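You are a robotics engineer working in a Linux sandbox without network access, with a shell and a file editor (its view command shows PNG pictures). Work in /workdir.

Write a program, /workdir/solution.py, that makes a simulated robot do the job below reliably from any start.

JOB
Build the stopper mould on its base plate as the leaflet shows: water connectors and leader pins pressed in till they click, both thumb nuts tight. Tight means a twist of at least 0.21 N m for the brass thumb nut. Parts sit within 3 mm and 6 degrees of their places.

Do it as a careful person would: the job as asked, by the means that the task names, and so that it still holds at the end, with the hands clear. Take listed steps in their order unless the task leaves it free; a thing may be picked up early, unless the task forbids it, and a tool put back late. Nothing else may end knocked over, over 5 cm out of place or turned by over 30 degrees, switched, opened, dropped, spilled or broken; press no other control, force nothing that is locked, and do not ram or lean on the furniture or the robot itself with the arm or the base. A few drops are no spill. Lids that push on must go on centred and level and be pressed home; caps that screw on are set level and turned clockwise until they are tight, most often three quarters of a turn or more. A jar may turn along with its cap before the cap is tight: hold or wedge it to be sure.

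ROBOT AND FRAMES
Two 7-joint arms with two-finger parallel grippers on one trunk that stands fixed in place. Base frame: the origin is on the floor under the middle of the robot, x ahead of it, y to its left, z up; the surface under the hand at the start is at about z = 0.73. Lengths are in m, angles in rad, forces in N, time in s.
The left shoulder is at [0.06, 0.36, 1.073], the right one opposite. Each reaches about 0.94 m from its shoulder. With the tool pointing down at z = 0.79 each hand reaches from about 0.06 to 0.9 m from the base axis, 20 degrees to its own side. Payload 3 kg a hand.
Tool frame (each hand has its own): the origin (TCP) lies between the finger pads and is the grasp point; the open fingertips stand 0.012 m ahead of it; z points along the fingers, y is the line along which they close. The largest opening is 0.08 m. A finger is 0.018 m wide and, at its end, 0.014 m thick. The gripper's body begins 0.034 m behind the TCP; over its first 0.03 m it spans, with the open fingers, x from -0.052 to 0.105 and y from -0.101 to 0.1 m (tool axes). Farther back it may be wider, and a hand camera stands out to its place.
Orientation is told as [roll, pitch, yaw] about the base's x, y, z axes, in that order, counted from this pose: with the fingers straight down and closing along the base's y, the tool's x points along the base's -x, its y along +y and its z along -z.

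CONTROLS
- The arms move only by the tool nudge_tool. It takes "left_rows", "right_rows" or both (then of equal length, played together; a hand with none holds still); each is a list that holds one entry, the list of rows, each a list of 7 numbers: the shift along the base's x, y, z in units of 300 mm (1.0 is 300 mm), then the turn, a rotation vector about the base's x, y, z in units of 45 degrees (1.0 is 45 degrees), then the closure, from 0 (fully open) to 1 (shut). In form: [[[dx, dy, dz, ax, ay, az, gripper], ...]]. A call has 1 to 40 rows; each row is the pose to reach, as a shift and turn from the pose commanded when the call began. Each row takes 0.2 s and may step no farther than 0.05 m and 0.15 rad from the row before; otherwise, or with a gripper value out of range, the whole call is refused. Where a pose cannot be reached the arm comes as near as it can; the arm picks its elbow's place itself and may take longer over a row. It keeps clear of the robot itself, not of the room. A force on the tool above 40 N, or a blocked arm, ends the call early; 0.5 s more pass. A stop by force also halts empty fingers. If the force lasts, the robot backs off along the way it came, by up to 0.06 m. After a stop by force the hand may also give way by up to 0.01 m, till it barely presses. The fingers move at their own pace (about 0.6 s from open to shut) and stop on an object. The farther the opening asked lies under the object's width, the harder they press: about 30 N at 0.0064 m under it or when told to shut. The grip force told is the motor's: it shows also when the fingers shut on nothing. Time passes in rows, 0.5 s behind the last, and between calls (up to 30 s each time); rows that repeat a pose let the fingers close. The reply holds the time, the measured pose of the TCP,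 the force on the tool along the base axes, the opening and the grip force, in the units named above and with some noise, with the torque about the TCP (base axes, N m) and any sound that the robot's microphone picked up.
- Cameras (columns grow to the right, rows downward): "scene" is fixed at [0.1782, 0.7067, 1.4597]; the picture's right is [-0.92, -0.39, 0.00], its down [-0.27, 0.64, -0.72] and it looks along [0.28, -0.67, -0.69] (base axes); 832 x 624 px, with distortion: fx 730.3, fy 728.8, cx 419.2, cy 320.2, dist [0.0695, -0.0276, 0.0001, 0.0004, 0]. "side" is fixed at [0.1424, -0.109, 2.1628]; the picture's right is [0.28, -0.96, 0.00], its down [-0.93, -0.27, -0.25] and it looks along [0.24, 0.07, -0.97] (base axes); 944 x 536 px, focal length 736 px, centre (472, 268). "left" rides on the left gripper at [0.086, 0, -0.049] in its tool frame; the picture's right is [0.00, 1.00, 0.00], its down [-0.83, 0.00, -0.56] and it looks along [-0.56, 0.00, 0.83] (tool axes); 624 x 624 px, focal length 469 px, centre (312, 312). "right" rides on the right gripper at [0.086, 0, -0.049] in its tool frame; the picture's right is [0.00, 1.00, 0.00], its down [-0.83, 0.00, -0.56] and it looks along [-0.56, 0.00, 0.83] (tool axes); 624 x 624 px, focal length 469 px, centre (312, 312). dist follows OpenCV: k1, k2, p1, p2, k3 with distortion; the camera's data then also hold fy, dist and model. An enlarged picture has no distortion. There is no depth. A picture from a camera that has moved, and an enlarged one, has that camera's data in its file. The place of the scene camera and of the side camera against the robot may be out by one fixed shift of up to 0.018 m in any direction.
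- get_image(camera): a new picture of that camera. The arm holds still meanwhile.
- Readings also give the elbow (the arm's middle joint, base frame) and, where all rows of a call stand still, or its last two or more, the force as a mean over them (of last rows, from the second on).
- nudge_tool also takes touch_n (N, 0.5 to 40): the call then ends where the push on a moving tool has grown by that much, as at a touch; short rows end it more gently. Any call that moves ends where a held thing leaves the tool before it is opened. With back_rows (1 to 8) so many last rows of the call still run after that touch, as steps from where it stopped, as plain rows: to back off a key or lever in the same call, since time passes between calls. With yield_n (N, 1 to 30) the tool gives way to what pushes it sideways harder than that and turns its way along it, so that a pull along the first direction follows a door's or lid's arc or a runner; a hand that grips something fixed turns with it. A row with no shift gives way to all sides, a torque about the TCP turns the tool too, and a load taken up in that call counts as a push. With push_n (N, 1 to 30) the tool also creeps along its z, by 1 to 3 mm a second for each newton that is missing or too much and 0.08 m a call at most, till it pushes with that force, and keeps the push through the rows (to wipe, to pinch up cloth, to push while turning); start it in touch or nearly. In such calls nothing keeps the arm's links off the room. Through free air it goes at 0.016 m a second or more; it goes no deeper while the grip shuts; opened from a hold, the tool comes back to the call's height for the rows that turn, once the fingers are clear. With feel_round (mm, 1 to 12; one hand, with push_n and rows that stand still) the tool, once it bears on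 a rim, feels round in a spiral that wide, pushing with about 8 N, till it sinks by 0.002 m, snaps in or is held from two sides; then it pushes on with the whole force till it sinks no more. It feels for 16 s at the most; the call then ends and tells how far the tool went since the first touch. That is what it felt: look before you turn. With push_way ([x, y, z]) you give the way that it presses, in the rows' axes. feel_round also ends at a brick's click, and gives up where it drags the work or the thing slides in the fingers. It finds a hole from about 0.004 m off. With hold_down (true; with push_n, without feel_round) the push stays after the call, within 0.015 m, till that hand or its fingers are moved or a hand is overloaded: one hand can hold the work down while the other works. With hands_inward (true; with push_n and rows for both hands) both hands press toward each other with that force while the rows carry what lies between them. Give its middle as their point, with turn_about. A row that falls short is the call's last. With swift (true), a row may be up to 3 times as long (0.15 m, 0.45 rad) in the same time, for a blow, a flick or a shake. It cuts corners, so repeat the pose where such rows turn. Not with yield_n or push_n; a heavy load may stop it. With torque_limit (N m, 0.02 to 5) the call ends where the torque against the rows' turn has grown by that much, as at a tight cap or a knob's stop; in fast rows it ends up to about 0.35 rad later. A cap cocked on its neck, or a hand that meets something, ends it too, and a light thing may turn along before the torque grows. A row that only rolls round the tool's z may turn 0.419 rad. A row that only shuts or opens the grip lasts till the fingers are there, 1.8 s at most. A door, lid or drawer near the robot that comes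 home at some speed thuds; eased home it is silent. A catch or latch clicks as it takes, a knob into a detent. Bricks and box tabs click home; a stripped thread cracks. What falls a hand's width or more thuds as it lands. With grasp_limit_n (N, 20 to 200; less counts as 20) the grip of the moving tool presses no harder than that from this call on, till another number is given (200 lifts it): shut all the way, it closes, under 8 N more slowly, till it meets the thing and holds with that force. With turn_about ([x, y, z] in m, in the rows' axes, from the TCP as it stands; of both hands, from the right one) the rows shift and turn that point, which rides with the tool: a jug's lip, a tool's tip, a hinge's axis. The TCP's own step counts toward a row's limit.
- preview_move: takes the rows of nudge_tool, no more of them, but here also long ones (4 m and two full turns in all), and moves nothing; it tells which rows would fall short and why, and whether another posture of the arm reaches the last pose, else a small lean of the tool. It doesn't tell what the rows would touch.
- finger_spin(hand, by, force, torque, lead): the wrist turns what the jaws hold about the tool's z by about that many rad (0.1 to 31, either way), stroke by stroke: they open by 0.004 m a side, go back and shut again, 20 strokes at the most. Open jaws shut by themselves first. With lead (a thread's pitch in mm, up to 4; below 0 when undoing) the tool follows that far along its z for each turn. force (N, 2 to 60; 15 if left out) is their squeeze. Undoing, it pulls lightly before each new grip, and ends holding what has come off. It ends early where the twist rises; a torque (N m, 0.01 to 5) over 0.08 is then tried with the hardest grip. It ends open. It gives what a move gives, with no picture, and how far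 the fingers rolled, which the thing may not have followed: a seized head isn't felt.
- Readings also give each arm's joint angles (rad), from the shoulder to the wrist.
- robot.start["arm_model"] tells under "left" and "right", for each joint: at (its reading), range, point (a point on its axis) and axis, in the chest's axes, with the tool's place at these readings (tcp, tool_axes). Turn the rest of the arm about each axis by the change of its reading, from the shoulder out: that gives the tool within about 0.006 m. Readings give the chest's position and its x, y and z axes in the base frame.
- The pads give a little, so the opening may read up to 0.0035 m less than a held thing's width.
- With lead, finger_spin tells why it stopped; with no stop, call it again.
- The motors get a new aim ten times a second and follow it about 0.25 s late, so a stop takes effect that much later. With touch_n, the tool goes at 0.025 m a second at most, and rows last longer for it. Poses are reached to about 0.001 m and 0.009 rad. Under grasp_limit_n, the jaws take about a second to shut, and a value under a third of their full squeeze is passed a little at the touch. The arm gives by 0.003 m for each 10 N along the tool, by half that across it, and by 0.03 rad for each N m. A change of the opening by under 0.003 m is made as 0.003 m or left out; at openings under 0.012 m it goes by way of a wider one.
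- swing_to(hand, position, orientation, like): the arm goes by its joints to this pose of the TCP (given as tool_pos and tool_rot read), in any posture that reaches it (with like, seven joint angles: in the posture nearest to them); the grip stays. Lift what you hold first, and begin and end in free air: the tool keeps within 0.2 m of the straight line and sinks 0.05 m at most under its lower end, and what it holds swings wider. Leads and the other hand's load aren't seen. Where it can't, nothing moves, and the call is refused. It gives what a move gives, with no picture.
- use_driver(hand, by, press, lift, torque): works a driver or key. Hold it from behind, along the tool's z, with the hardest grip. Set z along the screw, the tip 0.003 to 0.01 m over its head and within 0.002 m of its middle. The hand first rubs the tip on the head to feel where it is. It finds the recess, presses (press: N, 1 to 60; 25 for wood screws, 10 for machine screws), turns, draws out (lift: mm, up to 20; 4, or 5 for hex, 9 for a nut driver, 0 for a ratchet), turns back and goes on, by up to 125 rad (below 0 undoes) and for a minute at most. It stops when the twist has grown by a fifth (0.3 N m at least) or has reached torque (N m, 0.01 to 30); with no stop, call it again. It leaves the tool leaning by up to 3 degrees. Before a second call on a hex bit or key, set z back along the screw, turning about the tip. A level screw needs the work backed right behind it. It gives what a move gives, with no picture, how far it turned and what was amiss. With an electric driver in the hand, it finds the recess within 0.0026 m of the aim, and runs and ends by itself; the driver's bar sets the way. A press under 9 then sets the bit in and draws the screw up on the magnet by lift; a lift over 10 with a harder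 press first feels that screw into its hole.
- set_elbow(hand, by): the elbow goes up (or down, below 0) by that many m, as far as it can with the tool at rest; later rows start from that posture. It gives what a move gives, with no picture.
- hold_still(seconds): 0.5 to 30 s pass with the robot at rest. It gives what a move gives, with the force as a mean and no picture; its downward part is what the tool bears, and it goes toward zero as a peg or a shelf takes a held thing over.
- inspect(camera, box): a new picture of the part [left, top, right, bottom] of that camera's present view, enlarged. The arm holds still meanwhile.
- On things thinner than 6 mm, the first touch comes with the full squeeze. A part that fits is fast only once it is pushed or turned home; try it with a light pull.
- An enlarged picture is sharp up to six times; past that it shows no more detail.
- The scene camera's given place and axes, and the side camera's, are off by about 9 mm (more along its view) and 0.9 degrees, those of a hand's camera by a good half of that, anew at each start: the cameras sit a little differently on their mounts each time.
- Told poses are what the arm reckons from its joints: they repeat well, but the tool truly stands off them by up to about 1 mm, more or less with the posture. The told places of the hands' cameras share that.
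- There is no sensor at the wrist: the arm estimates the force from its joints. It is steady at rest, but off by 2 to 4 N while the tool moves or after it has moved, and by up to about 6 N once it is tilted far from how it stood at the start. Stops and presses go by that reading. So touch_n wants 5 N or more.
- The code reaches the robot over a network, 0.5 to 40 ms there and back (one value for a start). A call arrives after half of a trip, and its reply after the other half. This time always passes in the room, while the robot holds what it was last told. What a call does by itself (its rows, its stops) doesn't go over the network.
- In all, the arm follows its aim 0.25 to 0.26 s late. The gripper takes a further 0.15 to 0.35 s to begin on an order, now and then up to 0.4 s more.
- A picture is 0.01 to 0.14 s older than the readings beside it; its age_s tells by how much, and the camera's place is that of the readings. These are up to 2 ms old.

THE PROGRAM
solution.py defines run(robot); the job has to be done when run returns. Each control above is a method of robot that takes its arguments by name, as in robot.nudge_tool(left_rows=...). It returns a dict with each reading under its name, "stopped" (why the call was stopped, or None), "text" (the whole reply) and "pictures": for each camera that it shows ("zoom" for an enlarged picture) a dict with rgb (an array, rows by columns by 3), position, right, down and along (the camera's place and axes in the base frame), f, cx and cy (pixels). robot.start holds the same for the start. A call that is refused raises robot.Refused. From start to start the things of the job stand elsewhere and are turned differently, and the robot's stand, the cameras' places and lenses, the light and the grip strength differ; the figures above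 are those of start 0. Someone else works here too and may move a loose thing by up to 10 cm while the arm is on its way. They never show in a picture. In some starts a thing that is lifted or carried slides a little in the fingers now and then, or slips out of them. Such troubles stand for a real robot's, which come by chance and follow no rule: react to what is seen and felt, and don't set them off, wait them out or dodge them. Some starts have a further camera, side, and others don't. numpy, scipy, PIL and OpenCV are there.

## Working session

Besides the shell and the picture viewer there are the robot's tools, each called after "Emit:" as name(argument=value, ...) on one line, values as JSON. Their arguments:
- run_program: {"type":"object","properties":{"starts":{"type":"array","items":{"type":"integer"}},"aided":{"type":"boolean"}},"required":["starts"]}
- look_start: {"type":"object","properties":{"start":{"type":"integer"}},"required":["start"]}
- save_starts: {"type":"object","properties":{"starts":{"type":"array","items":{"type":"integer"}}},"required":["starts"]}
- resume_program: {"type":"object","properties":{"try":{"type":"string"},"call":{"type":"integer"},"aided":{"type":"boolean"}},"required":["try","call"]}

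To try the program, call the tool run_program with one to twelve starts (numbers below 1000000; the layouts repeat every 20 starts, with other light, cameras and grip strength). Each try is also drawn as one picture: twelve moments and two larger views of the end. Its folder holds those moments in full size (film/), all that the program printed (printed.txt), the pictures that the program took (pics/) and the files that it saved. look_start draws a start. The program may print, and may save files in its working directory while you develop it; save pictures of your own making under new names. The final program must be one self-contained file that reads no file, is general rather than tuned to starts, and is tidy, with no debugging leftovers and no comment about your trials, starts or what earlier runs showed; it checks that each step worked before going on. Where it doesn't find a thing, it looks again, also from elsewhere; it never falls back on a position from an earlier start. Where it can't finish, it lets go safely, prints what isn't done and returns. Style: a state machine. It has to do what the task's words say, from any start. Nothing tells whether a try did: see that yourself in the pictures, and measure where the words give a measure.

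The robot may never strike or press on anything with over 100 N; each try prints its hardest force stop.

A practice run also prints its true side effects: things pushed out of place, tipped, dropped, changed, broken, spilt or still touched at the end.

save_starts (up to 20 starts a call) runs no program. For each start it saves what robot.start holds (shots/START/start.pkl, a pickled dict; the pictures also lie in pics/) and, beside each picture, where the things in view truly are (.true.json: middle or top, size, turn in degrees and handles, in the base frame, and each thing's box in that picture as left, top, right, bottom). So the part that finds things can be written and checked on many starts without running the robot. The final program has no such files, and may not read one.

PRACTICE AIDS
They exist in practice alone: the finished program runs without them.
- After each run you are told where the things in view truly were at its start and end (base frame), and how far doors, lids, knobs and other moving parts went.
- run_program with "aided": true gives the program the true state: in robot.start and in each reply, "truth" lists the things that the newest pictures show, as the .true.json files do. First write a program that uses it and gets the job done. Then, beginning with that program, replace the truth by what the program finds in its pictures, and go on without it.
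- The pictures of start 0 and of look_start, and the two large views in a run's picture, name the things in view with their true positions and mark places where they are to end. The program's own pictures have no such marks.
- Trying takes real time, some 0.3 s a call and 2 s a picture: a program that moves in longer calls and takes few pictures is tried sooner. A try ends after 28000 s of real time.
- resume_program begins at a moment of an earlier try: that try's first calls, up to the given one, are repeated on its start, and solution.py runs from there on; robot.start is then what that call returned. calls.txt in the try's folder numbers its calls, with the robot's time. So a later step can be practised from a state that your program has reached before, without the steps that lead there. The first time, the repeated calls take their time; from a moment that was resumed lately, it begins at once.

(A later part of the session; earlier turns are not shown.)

```bash
cd /workdir && wc -l src/*.py && cat build.py && cat /tmp/x.py
```

```text
   79 src/a_geom.py
  304 src/b_shapes.py
  252 src/c_vision.py
  164 src/d_find.py
  123 src/e_hand.py
  287 src/f_plan.py
  329 src/g_build.py
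   70 src/kin.py
   95 src/z_dev.py
 1703 total
"""build.py final | dev [stop=N] [resume=runs/X/state_NNNN_name.pkl] [extra=file]"""
import sys,base64,os,re
mode=sys.argv[1]; o=dict(a.split('=') for a in sys.argv[2:])
src=''.join(open(f'/workdir/src/{f}.py').read() for f in ('a_geom','kin','b_shapes','c_vision','d_find','e_hand','f_plan','g_build'))
if mode=='final':
    src=''.join(l for l in src.splitlines(True) if not l.rstrip().endswith('# DEV'))
else:
    src+=open('/workdir/src/z_dev.py').read()+f"\nSTOP_AT={o.get('stop')}\n"
    if 'resume' in o:
        m=re.search(r'state_(\d+)_(\w+)\.pkl',o['resume'])
        src+=f"RESUME=({base64.b64encode(open(o['resume'],'rb').read())!r},{int(m[1])},{o.get('state',m[2])!r})\n"
    else: src+="RESUME=None\n"
    if 'extra' in o: src+=open(o['extra']).read()
open('/workdir/solution.py','w').write(src); compile(src,'solution.py','exec'); print(len(src.splitlines()),'lines')

Builder.surveys = 1
Builder.last_seen = np.array([0.52, -0.3, 0.74])
```

```bash
cd /workdir && cat src/a_geom.py src/kin.py src/b_shapes.py
```

```text
"""Builds the stopper mould on its base plate, following the leaflet.

Lengths are in metres unless a name or comment says mm; poses are 4 x 4 matrices.
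"""
import itertools
from dataclasses import dataclass, field

import cv2
import numpy as np
from scipy.optimize import least_squares
from scipy.spatial import cKDTree
from scipy.spatial.transform import Rotation

MM = 0.001
DEG = np.pi / 180
X, Y, Z = np.eye(3)


# ---------------------------------------------------------------- geometry

def rotation(vector):
    return cv2.Rodrigues(np.asarray(vector, float))[0]


def rotation_vector(matrix):
    return Rotation.from_matrix(matrix).as_rotvec()


def pose(turn=None, place=(0, 0, 0)):
    result = np.eye(4)
    if turn is not None:
        result[:3, :3] = turn
    result[:3, 3] = place
    return result


def shift(x=0.0, y=0.0, z=0.0):
    return pose(None, (x, y, z))


def spin(axis, angle):
    return pose(rotation(axis * angle))


def inverse(frame):
    return pose(frame[:3, :3].T, -frame[:3, :3].T @ frame[:3, 3])


def carry(frame, points):
    return np.asarray(points) @ frame[:3, :3].T + frame[:3, 3]


def unit(vectors):
    return vectors / (np.linalg.norm(vectors, axis=-1, keepdims=True) + 1e-12)


def heading(frame, axis=0):
    return np.arctan2(frame[1, axis], frame[0, axis])


def gap(a, b):
    """Distance and angle between two poses."""
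    return (np.linalg.norm(a[:3, 3] - b[:3, 3]),
            np.linalg.norm(rotation_vector(a[:3, :3] @ b[:3, :3].T)))


def align(a, b):
    """The smallest rotation that takes direction a to direction b."""
    axis = np.cross(a, b)
    return rotation(unit(axis) * np.arctan2(np.linalg.norm(axis), np.dot(a, b)))


DOWNWARD = pose(np.diag([-1.0, 1.0, -1.0]))


def tool_down(place, yaw=0.0, lean=0.0):
    """The tool pointing down; a positive lean raises its camera."""
    return shift(*place) @ spin(Z, yaw) @ spin(Y, lean) @ DOWNWARD


class Kinematics:
    """One arm's joints, from the model that the robot tells."""

    EASY = np.array([0.3, 0.2, 0.0, 2.0, 0.0, 1.2, -0.8])
    STIFFNESS = np.array([0.25, 0.1, 1.0, 0.1, 0.3, 0.15, 0.05])
    MARGIN = 0.08

    def __init__(self, model, chest):
        self.zero = np.array(model["at"])
        self.low, self.high = np.array(model["range"]).T
        self.points = np.array(model["point"]) + chest
        self.axes = unit(np.array(model["axis"]))
        turn = Rotation.from_matrix(np.array(model["tool_axes"]).T).as_matrix()
        self.tool = pose(turn, np.array(model["tcp"]) + chest)

    def forward(self, joints):
        """The tool's pose, and each joint's point and axis."""
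        turn, place = np.eye(3), np.zeros(3)
        points, axes = np.zeros((7, 3)), np.zeros((7, 3))
        for i, angle in enumerate(joints - self.zero):
            points[i], axes[i] = turn @ self.points[i] + place, turn @ self.axes[i]
            turn = turn @ rotation(self.axes[i] * angle)
            place = points[i] - turn @ self.points[i]
        return pose(turn, place) @ self.tool, points, axes

    def follow(self, goal, joints, relax=0.0):
        """Joint angles near the given ones that reach the goal, or None."""
        low, high = self.low + self.MARGIN, self.high - self.MARGIN
        joints = np.clip(joints, low, high)
        for step in range(40):
            tool, points, axes = self.forward(joints)
            error = np.r_[goal[:3, 3] - tool[:3, 3],
                          0.3 * cv2.Rodrigues(goal[:3, :3] @ tool[:3, :3].T)[0][:, 0]]
            pull = relax * self.STIFFNESS * (self.EASY - joints) * (step < 20)
            if np.linalg.norm(error) < 3e-4 and not pull.any():
                return joints
            jacobian = np.vstack([np.cross(axes, tool[:3, 3] - points).T, 0.3 * axes.T])
            free = np.ones(7)
            for _ in range(2):
                active = jacobian * free
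                change = pull * free + active.T @ np.linalg.solve(
                    active @ active.T + 2e-4 * np.eye(6), error - active @ pull)
                free = free * ((joints + change > low) & (joints + change < high))
                if free.all():
                    break
            joints = np.clip(joints + change * min(1, 0.5 / (np.abs(change).max() + 1e-9)), low, high)
        return None

    def strain(self, joints):
        """How far a posture is from an easy one, and how near the joints' ends."""
        room = np.minimum(joints - self.low, self.high - joints)
        return (self.STIFFNESS @ (joints - self.EASY) ** 2
                + 8 * np.sum(np.maximum(0.4 - room, 0) ** 2) + 3 * max(0.9 - joints[3], 0))

    def solve(self, goal):
        """The easiest posture that reaches the goal, or None."""
        offset = goal[:2, 3] - self.points[0, :2]
        swing = np.arctan2(offset[1], offset[0]) * self.axes[0, 2]
        found = []
        for forearm in (0.0,) if goal[2, 2] < -0.9 else (0.0, 1.2, -1.2):
            seed = np.array([swing, 0.3, 0.0, 2.0, forearm, 1.2, -0.8])
            tool, _, axes = self.forward(seed)
            rest = tool[:3, :3].T @ align(goal[:3, 2], tool[:3, 2]) @ goal[:3, 0]
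            seed[6] += np.arctan2(rest[1], rest[0]) * np.sign(axes[6] @ tool[:3, 2])
            joints = self.follow(goal, seed, relax=0.5)
            if joints is not None:
                found.append(joints)
        return min(found, key=self.strain, default=None)


# ---------------------------------------------------------------- shapes

def circle(centre, radius, spacing):
    """Points and tangents of a level circle."""
    count = max(12, int(2 * np.pi * radius / spacing))
    angles = np.arange(count) * 2 * np.pi / count
    outward = np.c_[np.cos(angles), np.sin(angles), np.zeros(count)]
    return np.hstack([centre + radius * outward, np.cross(Z, outward)])


def line(a, b, spacing):
    """Points and tangents of a straight edge."""
    a, b = np.asarray(a, float), np.asarray(b, float)
    count = max(1, int(np.linalg.norm(b - a) / spacing))
    along = (np.arange(count)[:, None] + 0.5) / count
    return np.hstack([a + (b - a) * along, np.tile(unit(b - a), (count, 1))])


def trace(polygon, spacing):
    """Evenly spaced points round a polygon."""
    closed = np.vstack([polygon, polygon[:1]])
    way = np.r_[0, np.cumsum(np.linalg.norm(np.diff(closed, axis=0), axis=1))]
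    stops = np.linspace(0, way[-1], int(np.clip(way[-1] / spacing, 12, 400)), endpoint=False)
    return np.stack([np.interp(stops, way, values) for values in closed.T], axis=1)


class Turned:
    """A body of revolution about z. The profile lists (height, radius) in mm."""

    SPACING = 1.2 * MM

    def __init__(self, profile, bore=0.0, reversible=False):
        self.profile = np.array(profile, float) * MM
        self.bore, self.reversible = bore * MM, reversible
        self.height, radius = self.profile.max(axis=0)
        self.half = np.array([radius, radius, self.height / 2])
        self.walls = np.array([[*a, *b] for a, b in itertools.pairwise(self.profile) if b[0] > a[0]])
        steps = [point for i, point in enumerate(self.profile) if i in (0, len(profile) - 1)
                 or point[0] in (self.profile[i - 1, 0], self.profile[i + 1, 0])]
        self.rims = np.vstack([circle(Z * h, r, self.SPACING) for h, r in steps])
        self.mouths = [circle(Z * h, self.bore, self.SPACING) for h in (0, self.height)]

    def radius_at(self, height):
        return np.interp(height, *self.profile.T, left=0, right=0)

    def corners(self, margin):
        """Points that span the body, grown by a margin."""
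        return np.vstack([circle(Z * (h + margin * (2 * h / self.height - 1)), r + margin, 4 * MM)[:, :3]
                          for h, r in self.profile])

    def surface(self):
        """Points all over the body, for keeping clear of it."""
        heights = np.linspace(0, self.height, int(self.height / (4 * MM)) + 2)
        return np.vstack([self.corners(0)] + [circle(Z * h, self.radius_at(h), 3 * MM)[:, :3] for h in heights])

    def edges(self, eye):
        """The edges that show from a point, as rows of point and tangent."""
        distance = np.hypot(*eye[:2]) + 1e-9
        toward = np.array([*eye[:2] / distance, 0])
        across = np.cross(Z, toward)
        found = [self.rims]
        for h0, r0, h1, r1 in self.walls:
            cosine = (r0 + (r1 - r0) / (h1 - h0) * (eye[2] - h0)) / distance
            for side in (1, -1) if abs(cosine) < 0.9 else ():
                outward = cosine * toward + side * np.sqrt(1 - cosine ** 2) * across
                found.append(line(Z * h0 + r0 * outward, Z * h1 + r1 * outward, self.SPACING))
        if self.bore and not 0 < eye[2] < self.height:
            found.append(self.mouths[int(eye[2] > 0)])
        found = np.vstack(found)
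        mouth = np.hypot(found[:, 0], found[:, 1]) < self.bore + 1e-6
        return found[mouth | ~self.hides(found[:, :3], eye)]

    def hides(self, points, eye):
        """Which points lie behind the body, seen from the eye."""
        ray = (eye - points)[:, None]
        start = points[:, None]
        h0, r0, h1, r1 = self.walls.T
        ends = (np.stack([h0 + 0.2 * MM, h1 - 0.2 * MM])[:, None] - start[..., 2]) / (ray[..., 2] + 1e-12)
        first, last = np.maximum(ends.min(0), 0), np.minimum(ends.max(0), 1)
        nearest = -np.sum(start[..., :2] * ray[..., :2], -1) / (np.sum(ray[..., :2] ** 2, -1) + 1e-12)
        at = start + ray * np.clip(nearest, first, last)[..., None]
        radius = r0 + (r1 - r0) * (at[..., 2] - h0) / (h1 - h0)
        return np.any((first < last) & (np.hypot(at[..., 0], at[..., 1]) < radius - 0.25 * MM), axis=1)

    def skin(self, eye, low, high):
        """Points of the surface between two heights that face the eye."""
        heights, angles = np.meshgrid(np.linspace(low, high, 7)[1:-1], np.arange(12) * np.pi / 6)
        outward = np.c_[np.cos(angles.ravel()), np.sin(angles.ravel()), np.zeros(angles.size)]
        points = outward * self.radius_at(heights.ravel())[:, None] + Z * heights.ravel()[:, None]
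        found = [points[np.sum(unit(eye - points) * outward, axis=1) > 0.3]]
        for end, facing in ((0, eye[2] < 0), (-1, eye[2] > self.height)):
            h, r = self.profile[end]
            if facing and low <= h <= high:
                found.append(circle(Z * h, (r + self.bore) / 2, 2 * MM)[:, :3])
        found = np.vstack(found)
        return found[~self.hides(found, eye)]

    def attitudes(self):
        """The ways in which it can rest on a level surface."""
        result = {"upright": pose()}
        if not self.reversible:
            result["inverted"] = shift(z=self.height) @ spin(X, np.pi)
        h, r = self.profile.T
        ahead = h > self.height / 2
        slope = max(np.min((r[i] - r[~ahead]) / (h[i] - h[~ahead])) for i in np.flatnonzero(ahead))
        lying = spin(Y, np.pi / 2 - np.arctan(slope)) @ shift(z=-self.height / 2)
        result["lying"] = shift(z=-carry(lying, np.c_[r, 0 * r, h])[:, 2].min()) @ lying
        return result


class Block:
    """A box standing on z = 0 with holes along x, given as (x, radius of the rim) in mm."""

    SPACING = 2.5 * MM

    def __init__(self, size, holes=(), blind=(), floors=()):
        self.half = np.array(size) * MM / 2
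        self.height, self.reversible = 2 * self.half[2], not blind and not floors
        self.holes = [(s * x * MM, r * MM) for x, r in (*holes, *blind) for s in ((1, -1) if x else (1,))]
        through = [(s * x * MM, r * MM) for x, r in (*holes, *floors) for s in ((1, -1) if x else (1,))]
        self.mouths = [np.vstack([np.zeros((0, 6))] + [circle([x, 0, z], r, 2 * MM) for x, r in found])
                       for z, found in ((0, through), (self.height, self.holes))]
        self.sides = []
        for along, a, b in ((0, 1, 2), (1, 0, 2), (2, 0, 1)):
            for sa, sb in itertools.product((1, -1), repeat=2):
                na, nb = np.eye(3)[a] * sa, np.eye(3)[b] * sb
                middle = (na + nb + Z) * self.half
                reach = np.eye(3)[along] * self.half
                self.sides.append((middle, na, nb, line(middle - reach, middle + reach, self.SPACING)))

    def corners(self, margin):
        return np.array(list(itertools.product((1, -1), repeat=3))) * (self.half + margin) + Z * self.half

    def surface(self):
        grid = np.stack(np.meshgrid(*(np.linspace(-1, 1, int(h / (2.5 * MM)) + 2) for h in self.half)), -1)
        return (grid[np.abs(grid).max(axis=-1) == 1] + Z) * self.half

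    def edges(self, eye):
        found = [edge for middle, na, nb, edge in self.sides
                 if max(unit(eye - middle) @ na, unit(eye - middle) @ nb) > 0.08]
        if not 0 < eye[2] < self.height:
            found.append(self.mouths[int(eye[2] > 0)])
        return np.vstack([np.zeros((0, 6))] + found)

    def hides(self, points, eye):
        half = self.half - 0.3 * MM
        ends = (np.stack([-half, half])[:, None] + Z * self.half - points) / (eye - points + 1e-12)
        return np.maximum(ends.min(0).max(1), 0) < np.minimum(ends.max(0).min(1), 1)

    def skin(self, eye, low, high):
        grid = np.array(list(itertools.product(np.linspace(-0.85, 0.85, 8), (-0.7, 0.7))))
        found = []
        for axis, sign in itertools.product(range(3), (1, -1)):
            points = (np.insert(grid, axis, sign, axis=1) + Z) * self.half
            if unit(eye - points.mean(axis=0))[axis] * sign > 0.4:
                found.append(points)
        return np.vstack([np.zeros((0, 3))] + found)

    def attitudes(self):
        result = {"upright": pose()}
        if not self.reversible:
            result["inverted"] = shift(z=self.height) @ spin(X, np.pi)
        if self.half[2] > 0.4 * self.half.max():
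            result["lying"] = shift(z=self.half[0]) @ spin(Y, np.pi / 2) @ shift(z=-self.half[2])
            result["sideways"] = shift(z=self.half[1]) @ spin(X, np.pi / 2) @ shift(z=-self.half[2])
        return result


class Assembly:
    """The base plate with its posts, and the parts on it as (shape, pose). The origin is on the plate's
    face, midway between the posts; x runs along them toward the IN port, y toward the ports."""

    PORTS = np.array([[34, 58, 0], [-34, 58, 0]]) * MM
    SLAB = (Block((244, 122, 16)), shift(0, 17 * MM, -16 * MM))
    POSTS = [(shape, shift(x=side * x * MM)) for side in (1, -1) for x, shape in (
        (86, Turned([(0, 5), (101, 5), (102, 4)])), (50, Turned([(0, 6), (48.5, 6), (50, 4.5)])))]

    def __init__(self, parts=()):
        self.members = [self.SLAB, *self.POSTS, *parts]

    def edges(self, eye):
        found = [circle(port, 13 * MM, 1.5 * MM) for port in self.PORTS]
        for shape, frame in self.members:
            edges = shape.edges(carry(inverse(frame), eye))[::1 if isinstance(shape, Block) else 2]
            found.append(np.hstack([carry(frame, edges[:, :3]), edges[:, 3:] @ frame[:3, :3].T]))
        found = np.vstack(found)
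        found = found[found[:, 2] > -1e-6]
        return found[~self.hides(found[:, :3], eye)]

    def hides(self, points, eye):
        return np.any([shape.hides(carry(inverse(frame), points), carry(inverse(frame), eye))
                       for shape, frame in self.members], axis=0)

    def surface(self):
        return np.vstack([carry(frame, shape.surface()) for shape, frame in self.members])


@dataclass(frozen=True, eq=False)
class Kind:
    """A kind of thing. Its paint lists (colour, lowest height, highest height), and
    the fingertips go as far as 'grip' under its top; all in mm."""

    name: str
    shape: object
    paint: tuple = ()
    grip: float = 0.0
    count: int = 1
    rests: str = "upright"


CONNECTOR = Turned([(0, 3.9), (1.1, 5), (12, 5), (12, 9), (28, 9), (28, 4.5), (32.8, 4.5), (33.8, 3.5),
                    (35, 3.5), (36, 4.5), (40.5, 4.5), (41, 4)])
BLUE_CONNECTOR, RED_CONNECTOR = (
    Kind(f"{colour} connector", CONNECTOR, ((colour, 12, 28), ("brass", 1, 12), ("brass", 28, 40)), 12, 1, "lying")
    for colour in ("blue", "red"))
EJECTOR_PLATE = Kind("black ejector plate", Block((128, 56, 14), [(50, 7.6)], [(0, 8.3), (26, 8.3)]),
                     (("black", 0, 14),), 10)
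EJECTOR_PIN = Kind("ejector pin", Turned([(0, 7), (6, 7), (6, 4), (87, 4), (88, 3)]), (("steel", 12, 88),), 18, 3)
RETAINER_PLATE = Kind("red retainer plate", Block((128, 56, 10), [(0, 5.9), (26, 5.9), (50, 7.6)]),
                      (("red", 0, 10),), 8)
SPRING = Kind("return spring", Turned([(0, 12.5), (2.5, 12.5), (2.5, 11.3), (22, 11.3), (22, 12.5), (24.5, 12.5)],
                                      6.5, True), (("yellow", 0, 24.5),), 9, 2)
RISER = Kind("riser block", Block((40, 56, 50), [(0, 7)]), (("green", 0, 50),), 13, 2)
CORE_PLATE = Kind("silver core plate", Block((212, 56, 18), [(86, 6.8)], [(0, 11.9), (26, 11.9), (50, 7.2)],
                                             [(0, 5.7), (26, 5.7)]), (("steel", 0, 18),), 14)
LEADER_PIN = Kind("leader pin", Turned([(0, 4.8), (1.2, 6), (13, 6), (13, 8), (21.6, 8), (21.6, 7.6), (22.7, 6),
                                        (37, 6), (41, 4)]), (("jet", 0, 41),), 16, 2, "lying")
CORE = Kind("copper core", Turned([(0, 11), (6, 11), (6, 8.6), (32.5, 7.7), (34, 6.3)], 4.3),
            (("copper", 0, 34),), 16, 3)
CLAMP_PLATE = Kind("blue clamp plate", Block((212, 56, 10), [(0, 10.1), (26, 10.1), (50, 9.7), (86, 6.8)]),
                   (("blue", 0, 10),), 8)
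NUT = Kind("thumb nut", Turned([(0, 9), (12, 9), (12, 13.8), (27, 13.8), (28, 13)], 5.6), (("brass", 0, 28),), 9, 2)
PIN_RACK = Kind("pin rack", Block((124, 34, 16), blind=[(0, 8.3), (45, 8.3)]), (("cream", 0, 16),))
LONG_RACK = Kind("long rack", Block((178, 34, 16), blind=[(24, 6.6), (72, 6.6)]), (("cream", 0, 16),))
BASE_PLATE = Kind("base plate", Assembly.SLAB[0])
PIN_POCKETS = [shift(x * MM, 0, 5 * MM) for x in (-45, 0, 45)]


@dataclass(frozen=True)
class Step:
    """One part's place on the base plate, and the height at which its foot meets what guides it; in mm."""

    kind: Kind
    x: float
    y: float
    z: float
    mouth: float
    finish: str = "lay"

    @property
    def place(self):
        return shift(self.x * MM, self.y * MM, self.z * MM)


STEPS = (
    Step(BLUE_CONNECTOR, 34, 58, -12, 0, "press"),
    Step(RED_CONNECTOR, -34, 58, -12, 0, "press"),
    Step(EJECTOR_PLATE, 0, 0, 0, 50),
    *(Step(EJECTOR_PIN, x, 0, 8, 14) for x in (0, 26, -26)),
    Step(RETAINER_PLATE, 0, 0, 14, 96),
    *(Step(SPRING, x, 0, 24, 50) for x in (50, -50)),
    *(Step(RISER, x, 0, 0, 102) for x in (86, -86)),
    Step(CORE_PLATE, 0, 0, 50, 102),
    *(Step(LEADER_PIN, x, 0, 55, 68, "press") for x in (50, -50)),
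    *(Step(CORE, x, 0, 62, 96) for x in (0, 26, -26)),
    Step(CLAMP_PLATE, 0, 0, 68, 102),
    *(Step(NUT, x, 0, 78, 102, "screw") for x in (86, -86)),
)
PARTS = tuple(dict.fromkeys(step.kind for step in STEPS))


@dataclass(eq=False)
class Thing:
    """One thing on the bench, and how well the pictures bore it out."""

    kind: Kind
    frame: np.ndarray
    score: float = 0.0

    @property
    def middle(self):
        return carry(self.frame, Z * self.kind.shape.half)

    @property
    def lies(self):
        return abs(self.frame[2, 2]) < 0.7

    @property
    def stands(self):
        return self.frame[2, 2] >= 0.7

    @property
    def has_heading(self):
        return self.lies or isinstance(self.kind.shape, Block)

    def turned(self, yaw):
        """Its pose after a turn about the vertical through its middle."""
        return shift(*self.middle) @ spin(Z, yaw) @ shift(*-self.middle) @ self.frame

    def footprint(self, margin=0.0):
        """The outline seen from above, as a convex polygon."""
        corners = carry(self.frame, self.kind.shape.corners(margin))
        return cv2.convexHull(corners[:, :2].astype(np.float32))[:, 0]
```

```bash
cd /workdir && cat src/c_vision.py src/d_find.py
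```

```text
# ---------------------------------------------------------------- vision

LUMA_CHROMA = np.array([[0.3, 0.5, 0.2], [0.7, -0.7, 0.0], [0.4, 0.4, -0.8]], np.float32)
HUES = {"red": (2, 14), "copper": (20, 13), "brass": (43, 13), "yellow": (50, 12),
        "green": (135, 30), "blue": (216, 24)}
DARKS = {"black": 0.95, "jet": 0.6}


def sample(image, pixels, mode=cv2.INTER_LINEAR):
    pixels = np.atleast_3d(pixels).astype(np.float32)
    return cv2.remap(image, pixels[..., 0], pixels[..., 1], mode)


def structure(image, blur):
    """The structure tensor (xx, xy, yy) of a picture's colour gradient."""
    image = cv2.GaussianBlur(image @ LUMA_CHROMA.T, (0, 0), blur)
    dx, dy = cv2.Scharr(image, -1, 1, 0) / 32, cv2.Scharr(image, -1, 0, 1) / 32
    return np.dstack([(dx * dx).sum(2), (dx * dy).sum(2), (dy * dy).sum(2)])


class View:
    """One picture of a hand's camera. 'screens' are the (shape, pose) that stand in its way."""

    def __init__(self, picture, mount, white, screens=()):
        axes = np.c_[picture["right"], picture["down"], picture["along"]]
        self.told = pose(Rotation.from_matrix(axes).as_matrix(), picture["position"])
        self.camera = self.told @ mount
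        self.focal = picture["f"]
        self.centre = np.array([picture["cx"], picture["cy"]]) - 0.5
        self.image = picture["rgb"].astype(np.float32) / white.astype(np.float32)
        self.size = np.array(self.image.shape[1::-1])
        self.level = np.median(self.image)
        self.tensor = structure(self.image, 0.7)
        self.faint = max(2.5, 3 * np.sqrt(np.median(self.tensor[..., 0] + self.tensor[..., 2])))
        self.screens = list(screens)

    @property
    def eye(self):
        return self.camera[:3, 3]

    def project(self, points):
        local = (points - self.eye) @ self.camera[:3, :3]
        return self.centre + self.focal * local[..., :2] / np.maximum(local[..., 2:], 0.01)

    def on_level(self, pixels, height):
        rays = np.insert((pixels - self.centre) / self.focal, 2, 1, axis=-1) @ self.camera[:3, :3].T
        return self.eye + rays * (height - self.eye[2]) / np.minimum(rays[..., 2:], -0.05)

    def shows(self, points, others=()):
        """Which points lie in the picture with nothing in front of them."""
        pixels = self.project(points)
        shown = np.all((pixels > 5) & (pixels < self.size - 6), axis=1)
        for shape, frame in (*self.screens, *others):
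            if shown.any():
                local = inverse(frame)
                shown[shown] = ~shape.hides(carry(local, points[shown]), carry(local, self.eye))
        return shown

    def edges_of(self, shape, frame, others=()):
        """A shape's edge points in this view, with their pixels and normals."""
        edges = shape.edges(carry(inverse(frame), self.eye))
        points = carry(frame, edges[:, :3])
        shown = self.shows(points, others)
        points, tangents = points[shown], edges[shown, 3:] @ frame[:3, :3].T
        pixels = self.project(points)
        along = unit(self.project(points + 1e-4 * tangents) - pixels)
        return points, pixels, np.c_[along[:, 1], -along[:, 0]]

    def edge_strength(self, pixels, normals, offsets):
        """How clearly (0 to 1) an edge of the right direction shows at offsets along each normal."""
        tensor = sample(self.tensor, pixels[:, None] + normals[:, None] * offsets[:, None], cv2.INTER_CUBIC)
        nx, ny = normals.T[:, :, None]
        across = tensor[..., 0] * nx ** 2 + 2 * tensor[..., 1] * nx * ny + tensor[..., 2] * ny ** 2
        strength = np.sqrt(np.maximum(4 * across - 3 * (tensor[..., 0] + tensor[..., 2]), 0))
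        return strength / (strength + self.faint)

    def outline(self, shape, frame, margin):
        """The convex polygon that a shape, grown by a margin, covers in the picture."""
        return cv2.convexHull(self.project(carry(frame, shape.corners(margin))).astype(np.float32))[:, 0]

    def colour_at(self, colour, pixels):
        return colour_match(colour, sample(self.image, np.clip(pixels, 0, self.size - 1)[None]), self.level)[0]

    def scale(self, point):
        """Pixels for each metre at a point."""
        return self.focal / max((point - self.eye) @ self.camera[:3, 2], 0.02)


class EdgeSearch:
    """The edges that a view shows near a shape's expected ones."""

    def __init__(self, view, shape, frame, reach, others=()):
        self.view = view
        self.points, self.pixels, self.normals = view.edges_of(shape, frame, others)
        self.scale = view.scale(frame[:3, 3])
        self.reach = max(reach * self.scale, 2.0)
        offsets = np.arange(-np.ceil(self.reach) - 1, np.ceil(self.reach) + 1.1, 0.5 if self.reach < 12 else 1)
        if not len(self.points):
            self.peaks = self.places = np.zeros((0, 1))
            return
        strength = view.edge_strength(self.pixels, self.normals, offsets)
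        before, at, after = strength[:, :-2], strength[:, 1:-1], strength[:, 2:]
        self.peaks = np.where((at >= before) & (at > after) & (at > 0.35), at, 0)
        self.places = offsets[1:-1] + (offsets[1] - offsets[0]) * np.clip(
            0.5 * (before - after) / np.minimum(before - 2 * at + after, -1e-6), -1, 1)

    def match(self, expected, width):
        """For each point the offset of the likeliest edge, and its weight."""
        weights = self.peaks ** 2 * np.exp(-0.5 * ((self.places - expected[:, None]) / width) ** 2)
        best = np.arange(len(weights)), weights.argmax(axis=1)
        return self.places[best], weights[best]

    def slopes(self, origin):
        """How each point's offset changes as the shape shifts and turns about an origin."""
        turn = self.view.camera[:3, :3]
        depth = (self.points - self.view.eye) @ turn[:, 2]
        forward = -np.sum((self.pixels - self.view.centre) * self.normals, axis=1)
        by_shift = np.c_[self.normals * self.view.focal, forward] / depth[:, None] @ turn.T
        return np.hstack([by_shift, np.cross(self.points - origin, by_shift)])


def freedoms(shifts=(), turns=()):
    """Ways in which a pose may be off, from (direction, how much) pairs."""
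    return np.array([[*np.multiply(*s), 0, 0, 0] for s in shifts] + [[0, 0, 0, *np.multiply(*t)] for t in turns]).T


def fit(shape, frame, views, ways, reach, others=(), pivot=None):
    """Moves a shape, in the given ways, till its edges lie on those of the views."""
    pivot = frame[:3, 3] if pivot is None else pivot
    amounts = np.zeros(ways.shape[1])

    def moved():
        twist = ways @ amounts
        return pose(rotation(twist[3:]), pivot + twist[:3]) @ shift(*-pivot) @ frame

    for span in (reach, reach / 2, reach / 4):
        searches = [EdgeSearch(view, shape, moved(), span, others) for view in views]
        searches = [(s, s.slopes(pivot) @ ways) for s in searches if len(s.points) > 5]
        start = amounts.copy()
        for narrowing in (0.7, 0.5, 0.35, 0.25, 0.2):
            normal, gradient = np.eye(len(amounts)), -amounts
            for search, slopes in searches:
                expected = slopes @ (amounts - start)
                width = max(search.reach * narrowing, 1.0)
                found, weights = search.match(expected, width)
                weighted = slopes.T * weights / (4 * width ** 2)
                normal = normal + weighted @ slopes
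                gradient = gradient + weighted @ (found - expected)
            amounts = amounts + np.linalg.solve(normal, gradient)
    return moved()


def support(shape, frame, views, tolerance, others=()):
    """The share of a shape's edges that the views bear out, and how many points say so."""
    weights = [np.zeros(0)]
    for view in views:
        search = EdgeSearch(view, shape, frame, 2 * tolerance, others)
        if len(search.points):
            weights.append(search.match(np.zeros(len(search.points)), max(tolerance * search.scale, 0.8))[1])
    weights = np.concatenate(weights)
    return np.minimum(weights / 0.5, 1).sum() / (len(weights) + 5), len(weights)


def colour_match(colour, rgb, level):
    """How well (0 to 1) white-balanced pixels suit a named colour."""
    hue, saturation, value = np.moveaxis(cv2.cvtColor(np.atleast_3d(rgb), cv2.COLOR_RGB2HSV), -1, 0)
    chroma = saturation * value / level
    if colour in DARKS:
        return np.clip(2.5 * (1 - value / level / DARKS[colour]), 0, 1) * (chroma < 0.2)
    if colour == "steel":
        return np.clip((value / level - 0.4) / 0.3, 0, 1) * (saturation < 0.2)
    if colour == "cream":
        return (value > level) * (saturation < 0.4) * 1.0
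    middle, spread = HUES[colour]
    off = np.abs((hue - middle + 180) % 360 - 180) / spread
    match = np.clip(2 - 1.3 * off, 0, 1) * np.clip((saturation - 0.15) / 0.15, 0, 1) * np.clip(chroma / 0.15, 0, 1)
    return np.maximum(match, 0.45 * (value > 225)) if colour in ("brass", "copper") else match


def paint_match(kind, frame, views, others=()):
    """How well the worst of a thing's colours shows where it should, less how its main one shows around it."""
    shares, around = [], [np.zeros(1)]
    for colour, low, high in kind.paint:
        matches = []
        for view in views:
            points = carry(frame, kind.shape.skin(carry(inverse(frame), view.eye), low * MM, high * MM))
            points = points[view.shows(points, others)]
            if len(points):
                matches.append(view.colour_at(colour, view.project(points)))
        if matches:
            shares.append(np.concatenate(matches).mean())
    for view in views if kind.paint[0][0] != "steel" else ():
        around.append(view.colour_at(kind.paint[0][0], trace(view.outline(kind.shape, frame, 6 * MM), 3)))
    return min(shares, default=0.0) - np.concatenate(around).mean()


def find_ports(view, height):
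    """The base plate's pose from its blue and red rings, or None."""
    rings = []
    for colour in ("blue", "red"):
        mask = colour_match(colour, cv2.GaussianBlur(view.image, (0, 0), 0.8), view.level) > 0.4
        found = []
        for contour in cv2.findContours(mask.astype(np.uint8), cv2.RETR_EXTERNAL, cv2.CHAIN_APPROX_NONE)[0]:
            points = view.on_level(contour[:, 0].astype(float), height)
            radii = np.linalg.norm(points - points.mean(axis=0), axis=1)
            if 10 * MM < radii.mean() < 16 * MM and radii.std() < 1.5 * MM:
                found.append(points.mean(axis=0))
        rings.append(found)
    blue_port, red_port = Assembly.PORTS
    for blue, red in itertools.product(*rings):
        if abs(np.linalg.norm(blue - red) - np.linalg.norm(blue_port - red_port)) < 6 * MM:
            turn = rotation(Z * np.arctan2(*(blue - red)[1::-1]))
            return pose(turn, (blue + red) / 2) @ shift(*-(blue_port + red_port) / 2)
    return None


def calibrate(views, base):
    """Finds the base plate's pose and how each camera sits on its mount.

    'views' holds for each hand its pictures of the plate. Returns the pose and the mounts."""
    shape = Assembly()
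    spread = np.array([0.02, 0.02, 0.01, 0.05] + [0.005, 0.005, 0.005, 0.01, 0.01, 0.01] * len(views))

    def apply(values):
        mounts = {}
        for side, six in zip(views, values[4:].reshape(-1, 6)):
            mounts[side] = pose(rotation(six[3:]), six[:3])
            for view in views[side]:
                view.camera = view.told @ mounts[side]
        return shift(*values[:3]) @ base @ spin(Z, values[3]), mounts

    def misfit(values):
        frame = apply(values)[0]
        return np.concatenate([weights * np.sum((view.project(carry(frame, points)) - pixels) * normals, axis=1)
                               for view, points, pixels, normals, weights in marks] + [values / spread])

    marks = []
    for view in itertools.chain(*views.values()):
        rough = find_ports(view, base[2, 3])
        rough = base if rough is None or gap(rough, base)[0] > 0.04 else rough
        anyhow = freedoms([(axis, 0.01) for axis in (X, Y, Z)], [(axis, 0.03) for axis in (X, Y, Z)])
        frame = fit(shape, fit(shape, rough, [view], anyhow, 8 * MM), [view], anyhow, 3 * MM)
        if support(shape, frame, [view], 0.5 * MM)[0] > 0.45:
            search = EdgeSearch(view, shape, frame, MM)
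            offsets, weights = search.match(np.zeros(len(search.points)), 1.0)
            marks.append((view, carry(inverse(frame), search.points),
                          search.pixels + search.normals * offsets[:, None], search.normals, weights / 8))
    if any(sum(mark[0] in own for mark in marks) < 4 for own in views.values()):
        return None
    return apply(least_squares(misfit, np.zeros(len(spread)), x_scale=spread).x)



# ---------------------------------------------------------------- finding things

PLAUSIBLE = 0.4


class Overview:
    """Several views of the bench, laid together as if seen from straight above."""

    STEP = 1.5 * MM

    def __init__(self, views, level):
        eyes = np.array([view.eye[:2] for view in views])
        self.views, self.level, self.low = views, level, eyes.min(axis=0) - [0.15, 0.22]
        self.size = tuple(np.ceil((eyes.max(axis=0) + [0.3, 0.22] - self.low) / self.STEP).astype(int))
        cells = np.dstack(np.meshgrid(*map(np.arange, self.size))) * self.STEP + self.low
        points = np.insert(cells, 2, level, axis=-1)
        self.sheets = []
        for view in views:
            seen = view.shows(points[::4, ::4].reshape(-1, 3)).reshape(points[::4, ::4].shape[:2])
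            seen = cv2.erode(cv2.resize(seen.astype(np.float32), self.size), np.ones((5, 5)))
            image = sample(cv2.GaussianBlur(view.image, (0, 0), 0.8), view.project(points))
            xx, xy, yy = np.moveaxis(structure(image, 0.6), -1, 0)
            strength = np.sqrt(xx + yy) + 1e-3
            edges = np.dstack([xx - yy, 2 * xy]) / (strength * (strength + 3 * view.faint))[..., None]
            self.sheets.append((view, np.dstack([edges * seen[..., None], seen]), image))

    def layer(self, height, colour):
        """Edge directions and one colour's presence at a height above the bench."""
        total = np.zeros((*self.size[::-1], 4), np.float32)
        for view, edges, image in self.sheets:
            ratio = 1 - height / (view.eye[2] - self.level)
            warp = np.c_[np.eye(2) * ratio, (view.eye[:2] - self.low) / self.STEP * (1 - ratio)]
            paint = colour_match(colour, image, view.level) * edges[..., 2]
            total += cv2.warpAffine(np.dstack([edges, paint]).astype(np.float32), warp, self.size)
        return total[..., [0, 1, 3]] / np.maximum(total[..., 2:3], 1)

    def guesses(self, kind, attitude, count, known):
        """The poses at which the outline and colour of a resting thing suit the bench best."""
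        shape = kind.shape
        rest = shape.attitudes()[attitude]
        above = carry(inverse(rest), Z * 5.0)
        edges = shape.edges(above)
        points, tangents = carry(rest, edges[:, :3]), edges[:, 3:] @ rest[:3, :3].T
        upper = points[:, 2] > carry(rest, Z * shape.half)[2] - MM
        points, tangents = points[upper], tangents[upper]
        colour, low, high = kind.paint[0]
        skin = carry(rest, shape.skin(above, low * MM, high * MM))
        around = np.insert(trace(Thing(kind, rest).footprint(5 * MM), 2 * MM), 2, 0, axis=1)
        radius = np.linalg.norm(around, axis=1).max()
        reach = int(radius / self.STEP) + 3
        layer = cv2.copyMakeBorder(self.layer(np.median(points[:, 2]), colour), *[reach] * 4, cv2.BORDER_CONSTANT)
        if isinstance(shape, Block):
            yaws = np.linspace(0, np.pi, int(np.pi * radius / (4 * MM)), endpoint=False)
        else:
            layer[..., 2] -= long_patches(layer[..., 2], int(1.3 * reach))
            yaws = np.arange(24) * np.pi / 12 if attitude == "lying" else [0.0]
        best, best_yaw = np.full(self.size[::-1], -1.0), np.zeros(self.size[::-1])
        for yaw in yaws:
            template = np.zeros((2 * reach + 1, 2 * reach + 1, 3), np.float32)
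            doubled = 2 * (np.arctan2(tangents[:, 1], tangents[:, 0]) + yaw)
            directions = -np.c_[np.cos(doubled), np.sin(doubled), 0 * doubled] * (1 - tangents[:, 2:] ** 2)
            for marks, values in ((points, directions), (skin, 0.5 * Z), (around, -0.6 * Z)):
                cells = np.rint(carry(spin(Z, yaw), marks) / self.STEP).astype(int) + reach
                np.add.at(template, (cells[:, 1], cells[:, 0]), values / len(marks))
            score = cv2.matchTemplate(layer, cv2.GaussianBlur(template, (0, 0), 0.7), cv2.TM_CCORR)
            best_yaw[score > best] = yaw
            best = np.maximum(best, score)
        for thing in known:
            cv2.fillConvexPoly(best, np.rint((thing.footprint(2 * MM) - self.low) / self.STEP).astype(np.int32), -1)
        rows, columns = np.nonzero((best == cv2.dilate(best, np.ones((9, 9)))) & (best > 0.15))
        return [shift(*self.low + self.STEP * np.array([columns[i], rows[i]]), self.level)
                @ spin(Z, best_yaw[rows[i], columns[i]]) @ rest for i in np.argsort(-best[rows, columns])[:count]]

    def find(self, kinds, known, upset):
        """The missing things of these kinds: the best options that overlap nothing."""
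        things = list(known)

        def missing(kind):
            return kind.count - sum(thing.kind is kind for thing in things)

        for large in (True, False):
            options = [settle(Thing(kind, frame), self.views)
                       for kind in kinds if isinstance(kind.shape, Block) == large and missing(kind) > 0
                       for attitude in kind.shape.attitudes() if (attitude != kind.rests) == upset or kind is EJECTOR_PIN
                       for frame in self.guesses(kind, attitude, missing(kind) + (2 if large else 8), things)]
            for option in sorted(options, key=lambda thing: -thing.score):
                if (option.score > PLAUSIBLE and missing(option.kind) > 0
                        and not any(overlap(option, thing) for thing in things)):
                    things.append(option)
            self.opts = getattr(self, 'opts', []) + options  # DEV
        return things[len(known):]


def long_patches(image, reach):
    """The part of an image's brightness that belongs to patches at least twice this long."""
    opened = []
    for angle in np.arange(8) * np.pi / 8:
        end = np.rint(reach * np.array([np.cos(angle), np.sin(angle)])).astype(int)
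        kernel = cv2.line(np.zeros((2 * reach + 1,) * 2, np.uint8), reach - end, reach + end, 1)
        opened.append(cv2.morphologyEx(image, cv2.MORPH_OPEN, kernel))
    return np.max(opened, axis=0)


def settle(thing, views, reach=5 * MM, others=()):
    """Fits a resting thing to the views and scores it. One that lies is tried both ways round."""
    shape, middle = thing.kind.shape, thing.middle
    views = sorted((view for view in views if view.shows(middle[None])[0]),
                   key=lambda view: np.linalg.norm(view.eye - middle))[:4]
    ways = freedoms([(X, reach), (Y, reach)], [(Z, 0.15 if thing.has_heading else 0)])
    found = []
    for yaw in (0, np.pi) if thing.lies and not shape.reversible else (0,):
        frame = fit(shape, thing.turned(yaw), views, ways, reach, others, middle)
        score = support(shape, frame, views, 0.7 * MM, others)[0]
        found.append(Thing(thing.kind, frame, score * np.clip(0.2 + 2 * paint_match(thing.kind, frame, views, others), 0, 1)))
    return max(found, key=lambda option: option.score)


def overlap(a, b):
    """Whether two things take up the same part of the bench."""
    first, second = a.footprint(-1.5 * MM), b.footprint(-1.5 * MM)
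    sides = np.vstack([np.roll(first, 1, axis=0) - first, np.roll(second, 1, axis=0) - second])
    normals = np.array([sides[:, 1], -sides[:, 0]])
    first, second = first @ normals, second @ normals
    return np.all((first.max(axis=0) > second.min(axis=0)) & (second.max(axis=0) > first.min(axis=0)))


def relief(view, partner, level, solids):
    """Points on whatever else stands about, from two pictures taken a little apart."""
    def detail(source):
        grey = cv2.pyrDown(source.image.mean(axis=2))
        return grey - cv2.GaussianBlur(grey, (0, 0), 3)

    def lens(source):
        return np.array([[source.focal, 0, source.centre[0]], [0, source.focal, source.centre[1]], [0, 0, 2]]) / 2

    def window(image):
        return cv2.blur(image, (7, 7))

    first, second = detail(view), detail(partner)
    between = inverse(partner.camera) @ view.camera
    step = 2 / (view.focal * np.linalg.norm(between[:3, 3]))
    nearness = np.arange(0.7, 7.5, step)
    energy = window(first * first)
    likeness = []
    for value in nearness:
        warp = lens(partner) @ (between[:3, :3] + value * np.outer(between[:3, 3], Z)) @ np.linalg.inv(lens(view))
        warped = cv2.warpPerspective(second, warp, first.shape[::-1], flags=cv2.WARP_INVERSE_MAP | cv2.INTER_LINEAR)
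        likeness.append(2 * window(first * warped) / (energy + window(warped * warped) + 2))
    likeness = np.array(likeness)
    best = likeness[1:-1].argmax(axis=0) + 1
    before, at, after = np.take_along_axis(likeness, best + np.array([-1, 0, 1])[:, None, None], 0)
    rival = np.where(np.abs(np.arange(len(nearness))[:, None, None] - best) > 2, likeness, -1).max(axis=0)
    fine = np.clip(0.5 * (before - after) / np.minimum(before - 2 * at + after, -1e-6), -0.5, 0.5)
    pixels = 2 * np.dstack(np.meshgrid(*map(np.arange, first.shape[::-1])))
    rays = np.insert((pixels - view.centre) / view.focal, 2, 1, axis=-1)
    points = carry(view.camera, rays / (nearness[best] + fine * step)[..., None])
    smooth = np.abs(best - cv2.medianBlur(best.astype(np.uint8), 9)) <= 1
    sure = ((at > 0.75) & (at > rival + 0.12) & smooth & (points[..., 2] > level + 14 * MM)).astype(np.uint8)
    for shape, frame in (*view.screens, *solids):
        cv2.fillConvexPoly(sure, np.rint(view.outline(shape, frame, 12 * MM) / 2).astype(np.int32), 0)
    _, patches, facts, _ = cv2.connectedComponentsWithStats(cv2.morphologyEx(sure, cv2.MORPH_OPEN, np.ones((3, 3))))
    return points[(patches > 0) & (facts[patches, cv2.CC_STAT_AREA] > 300)]
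```

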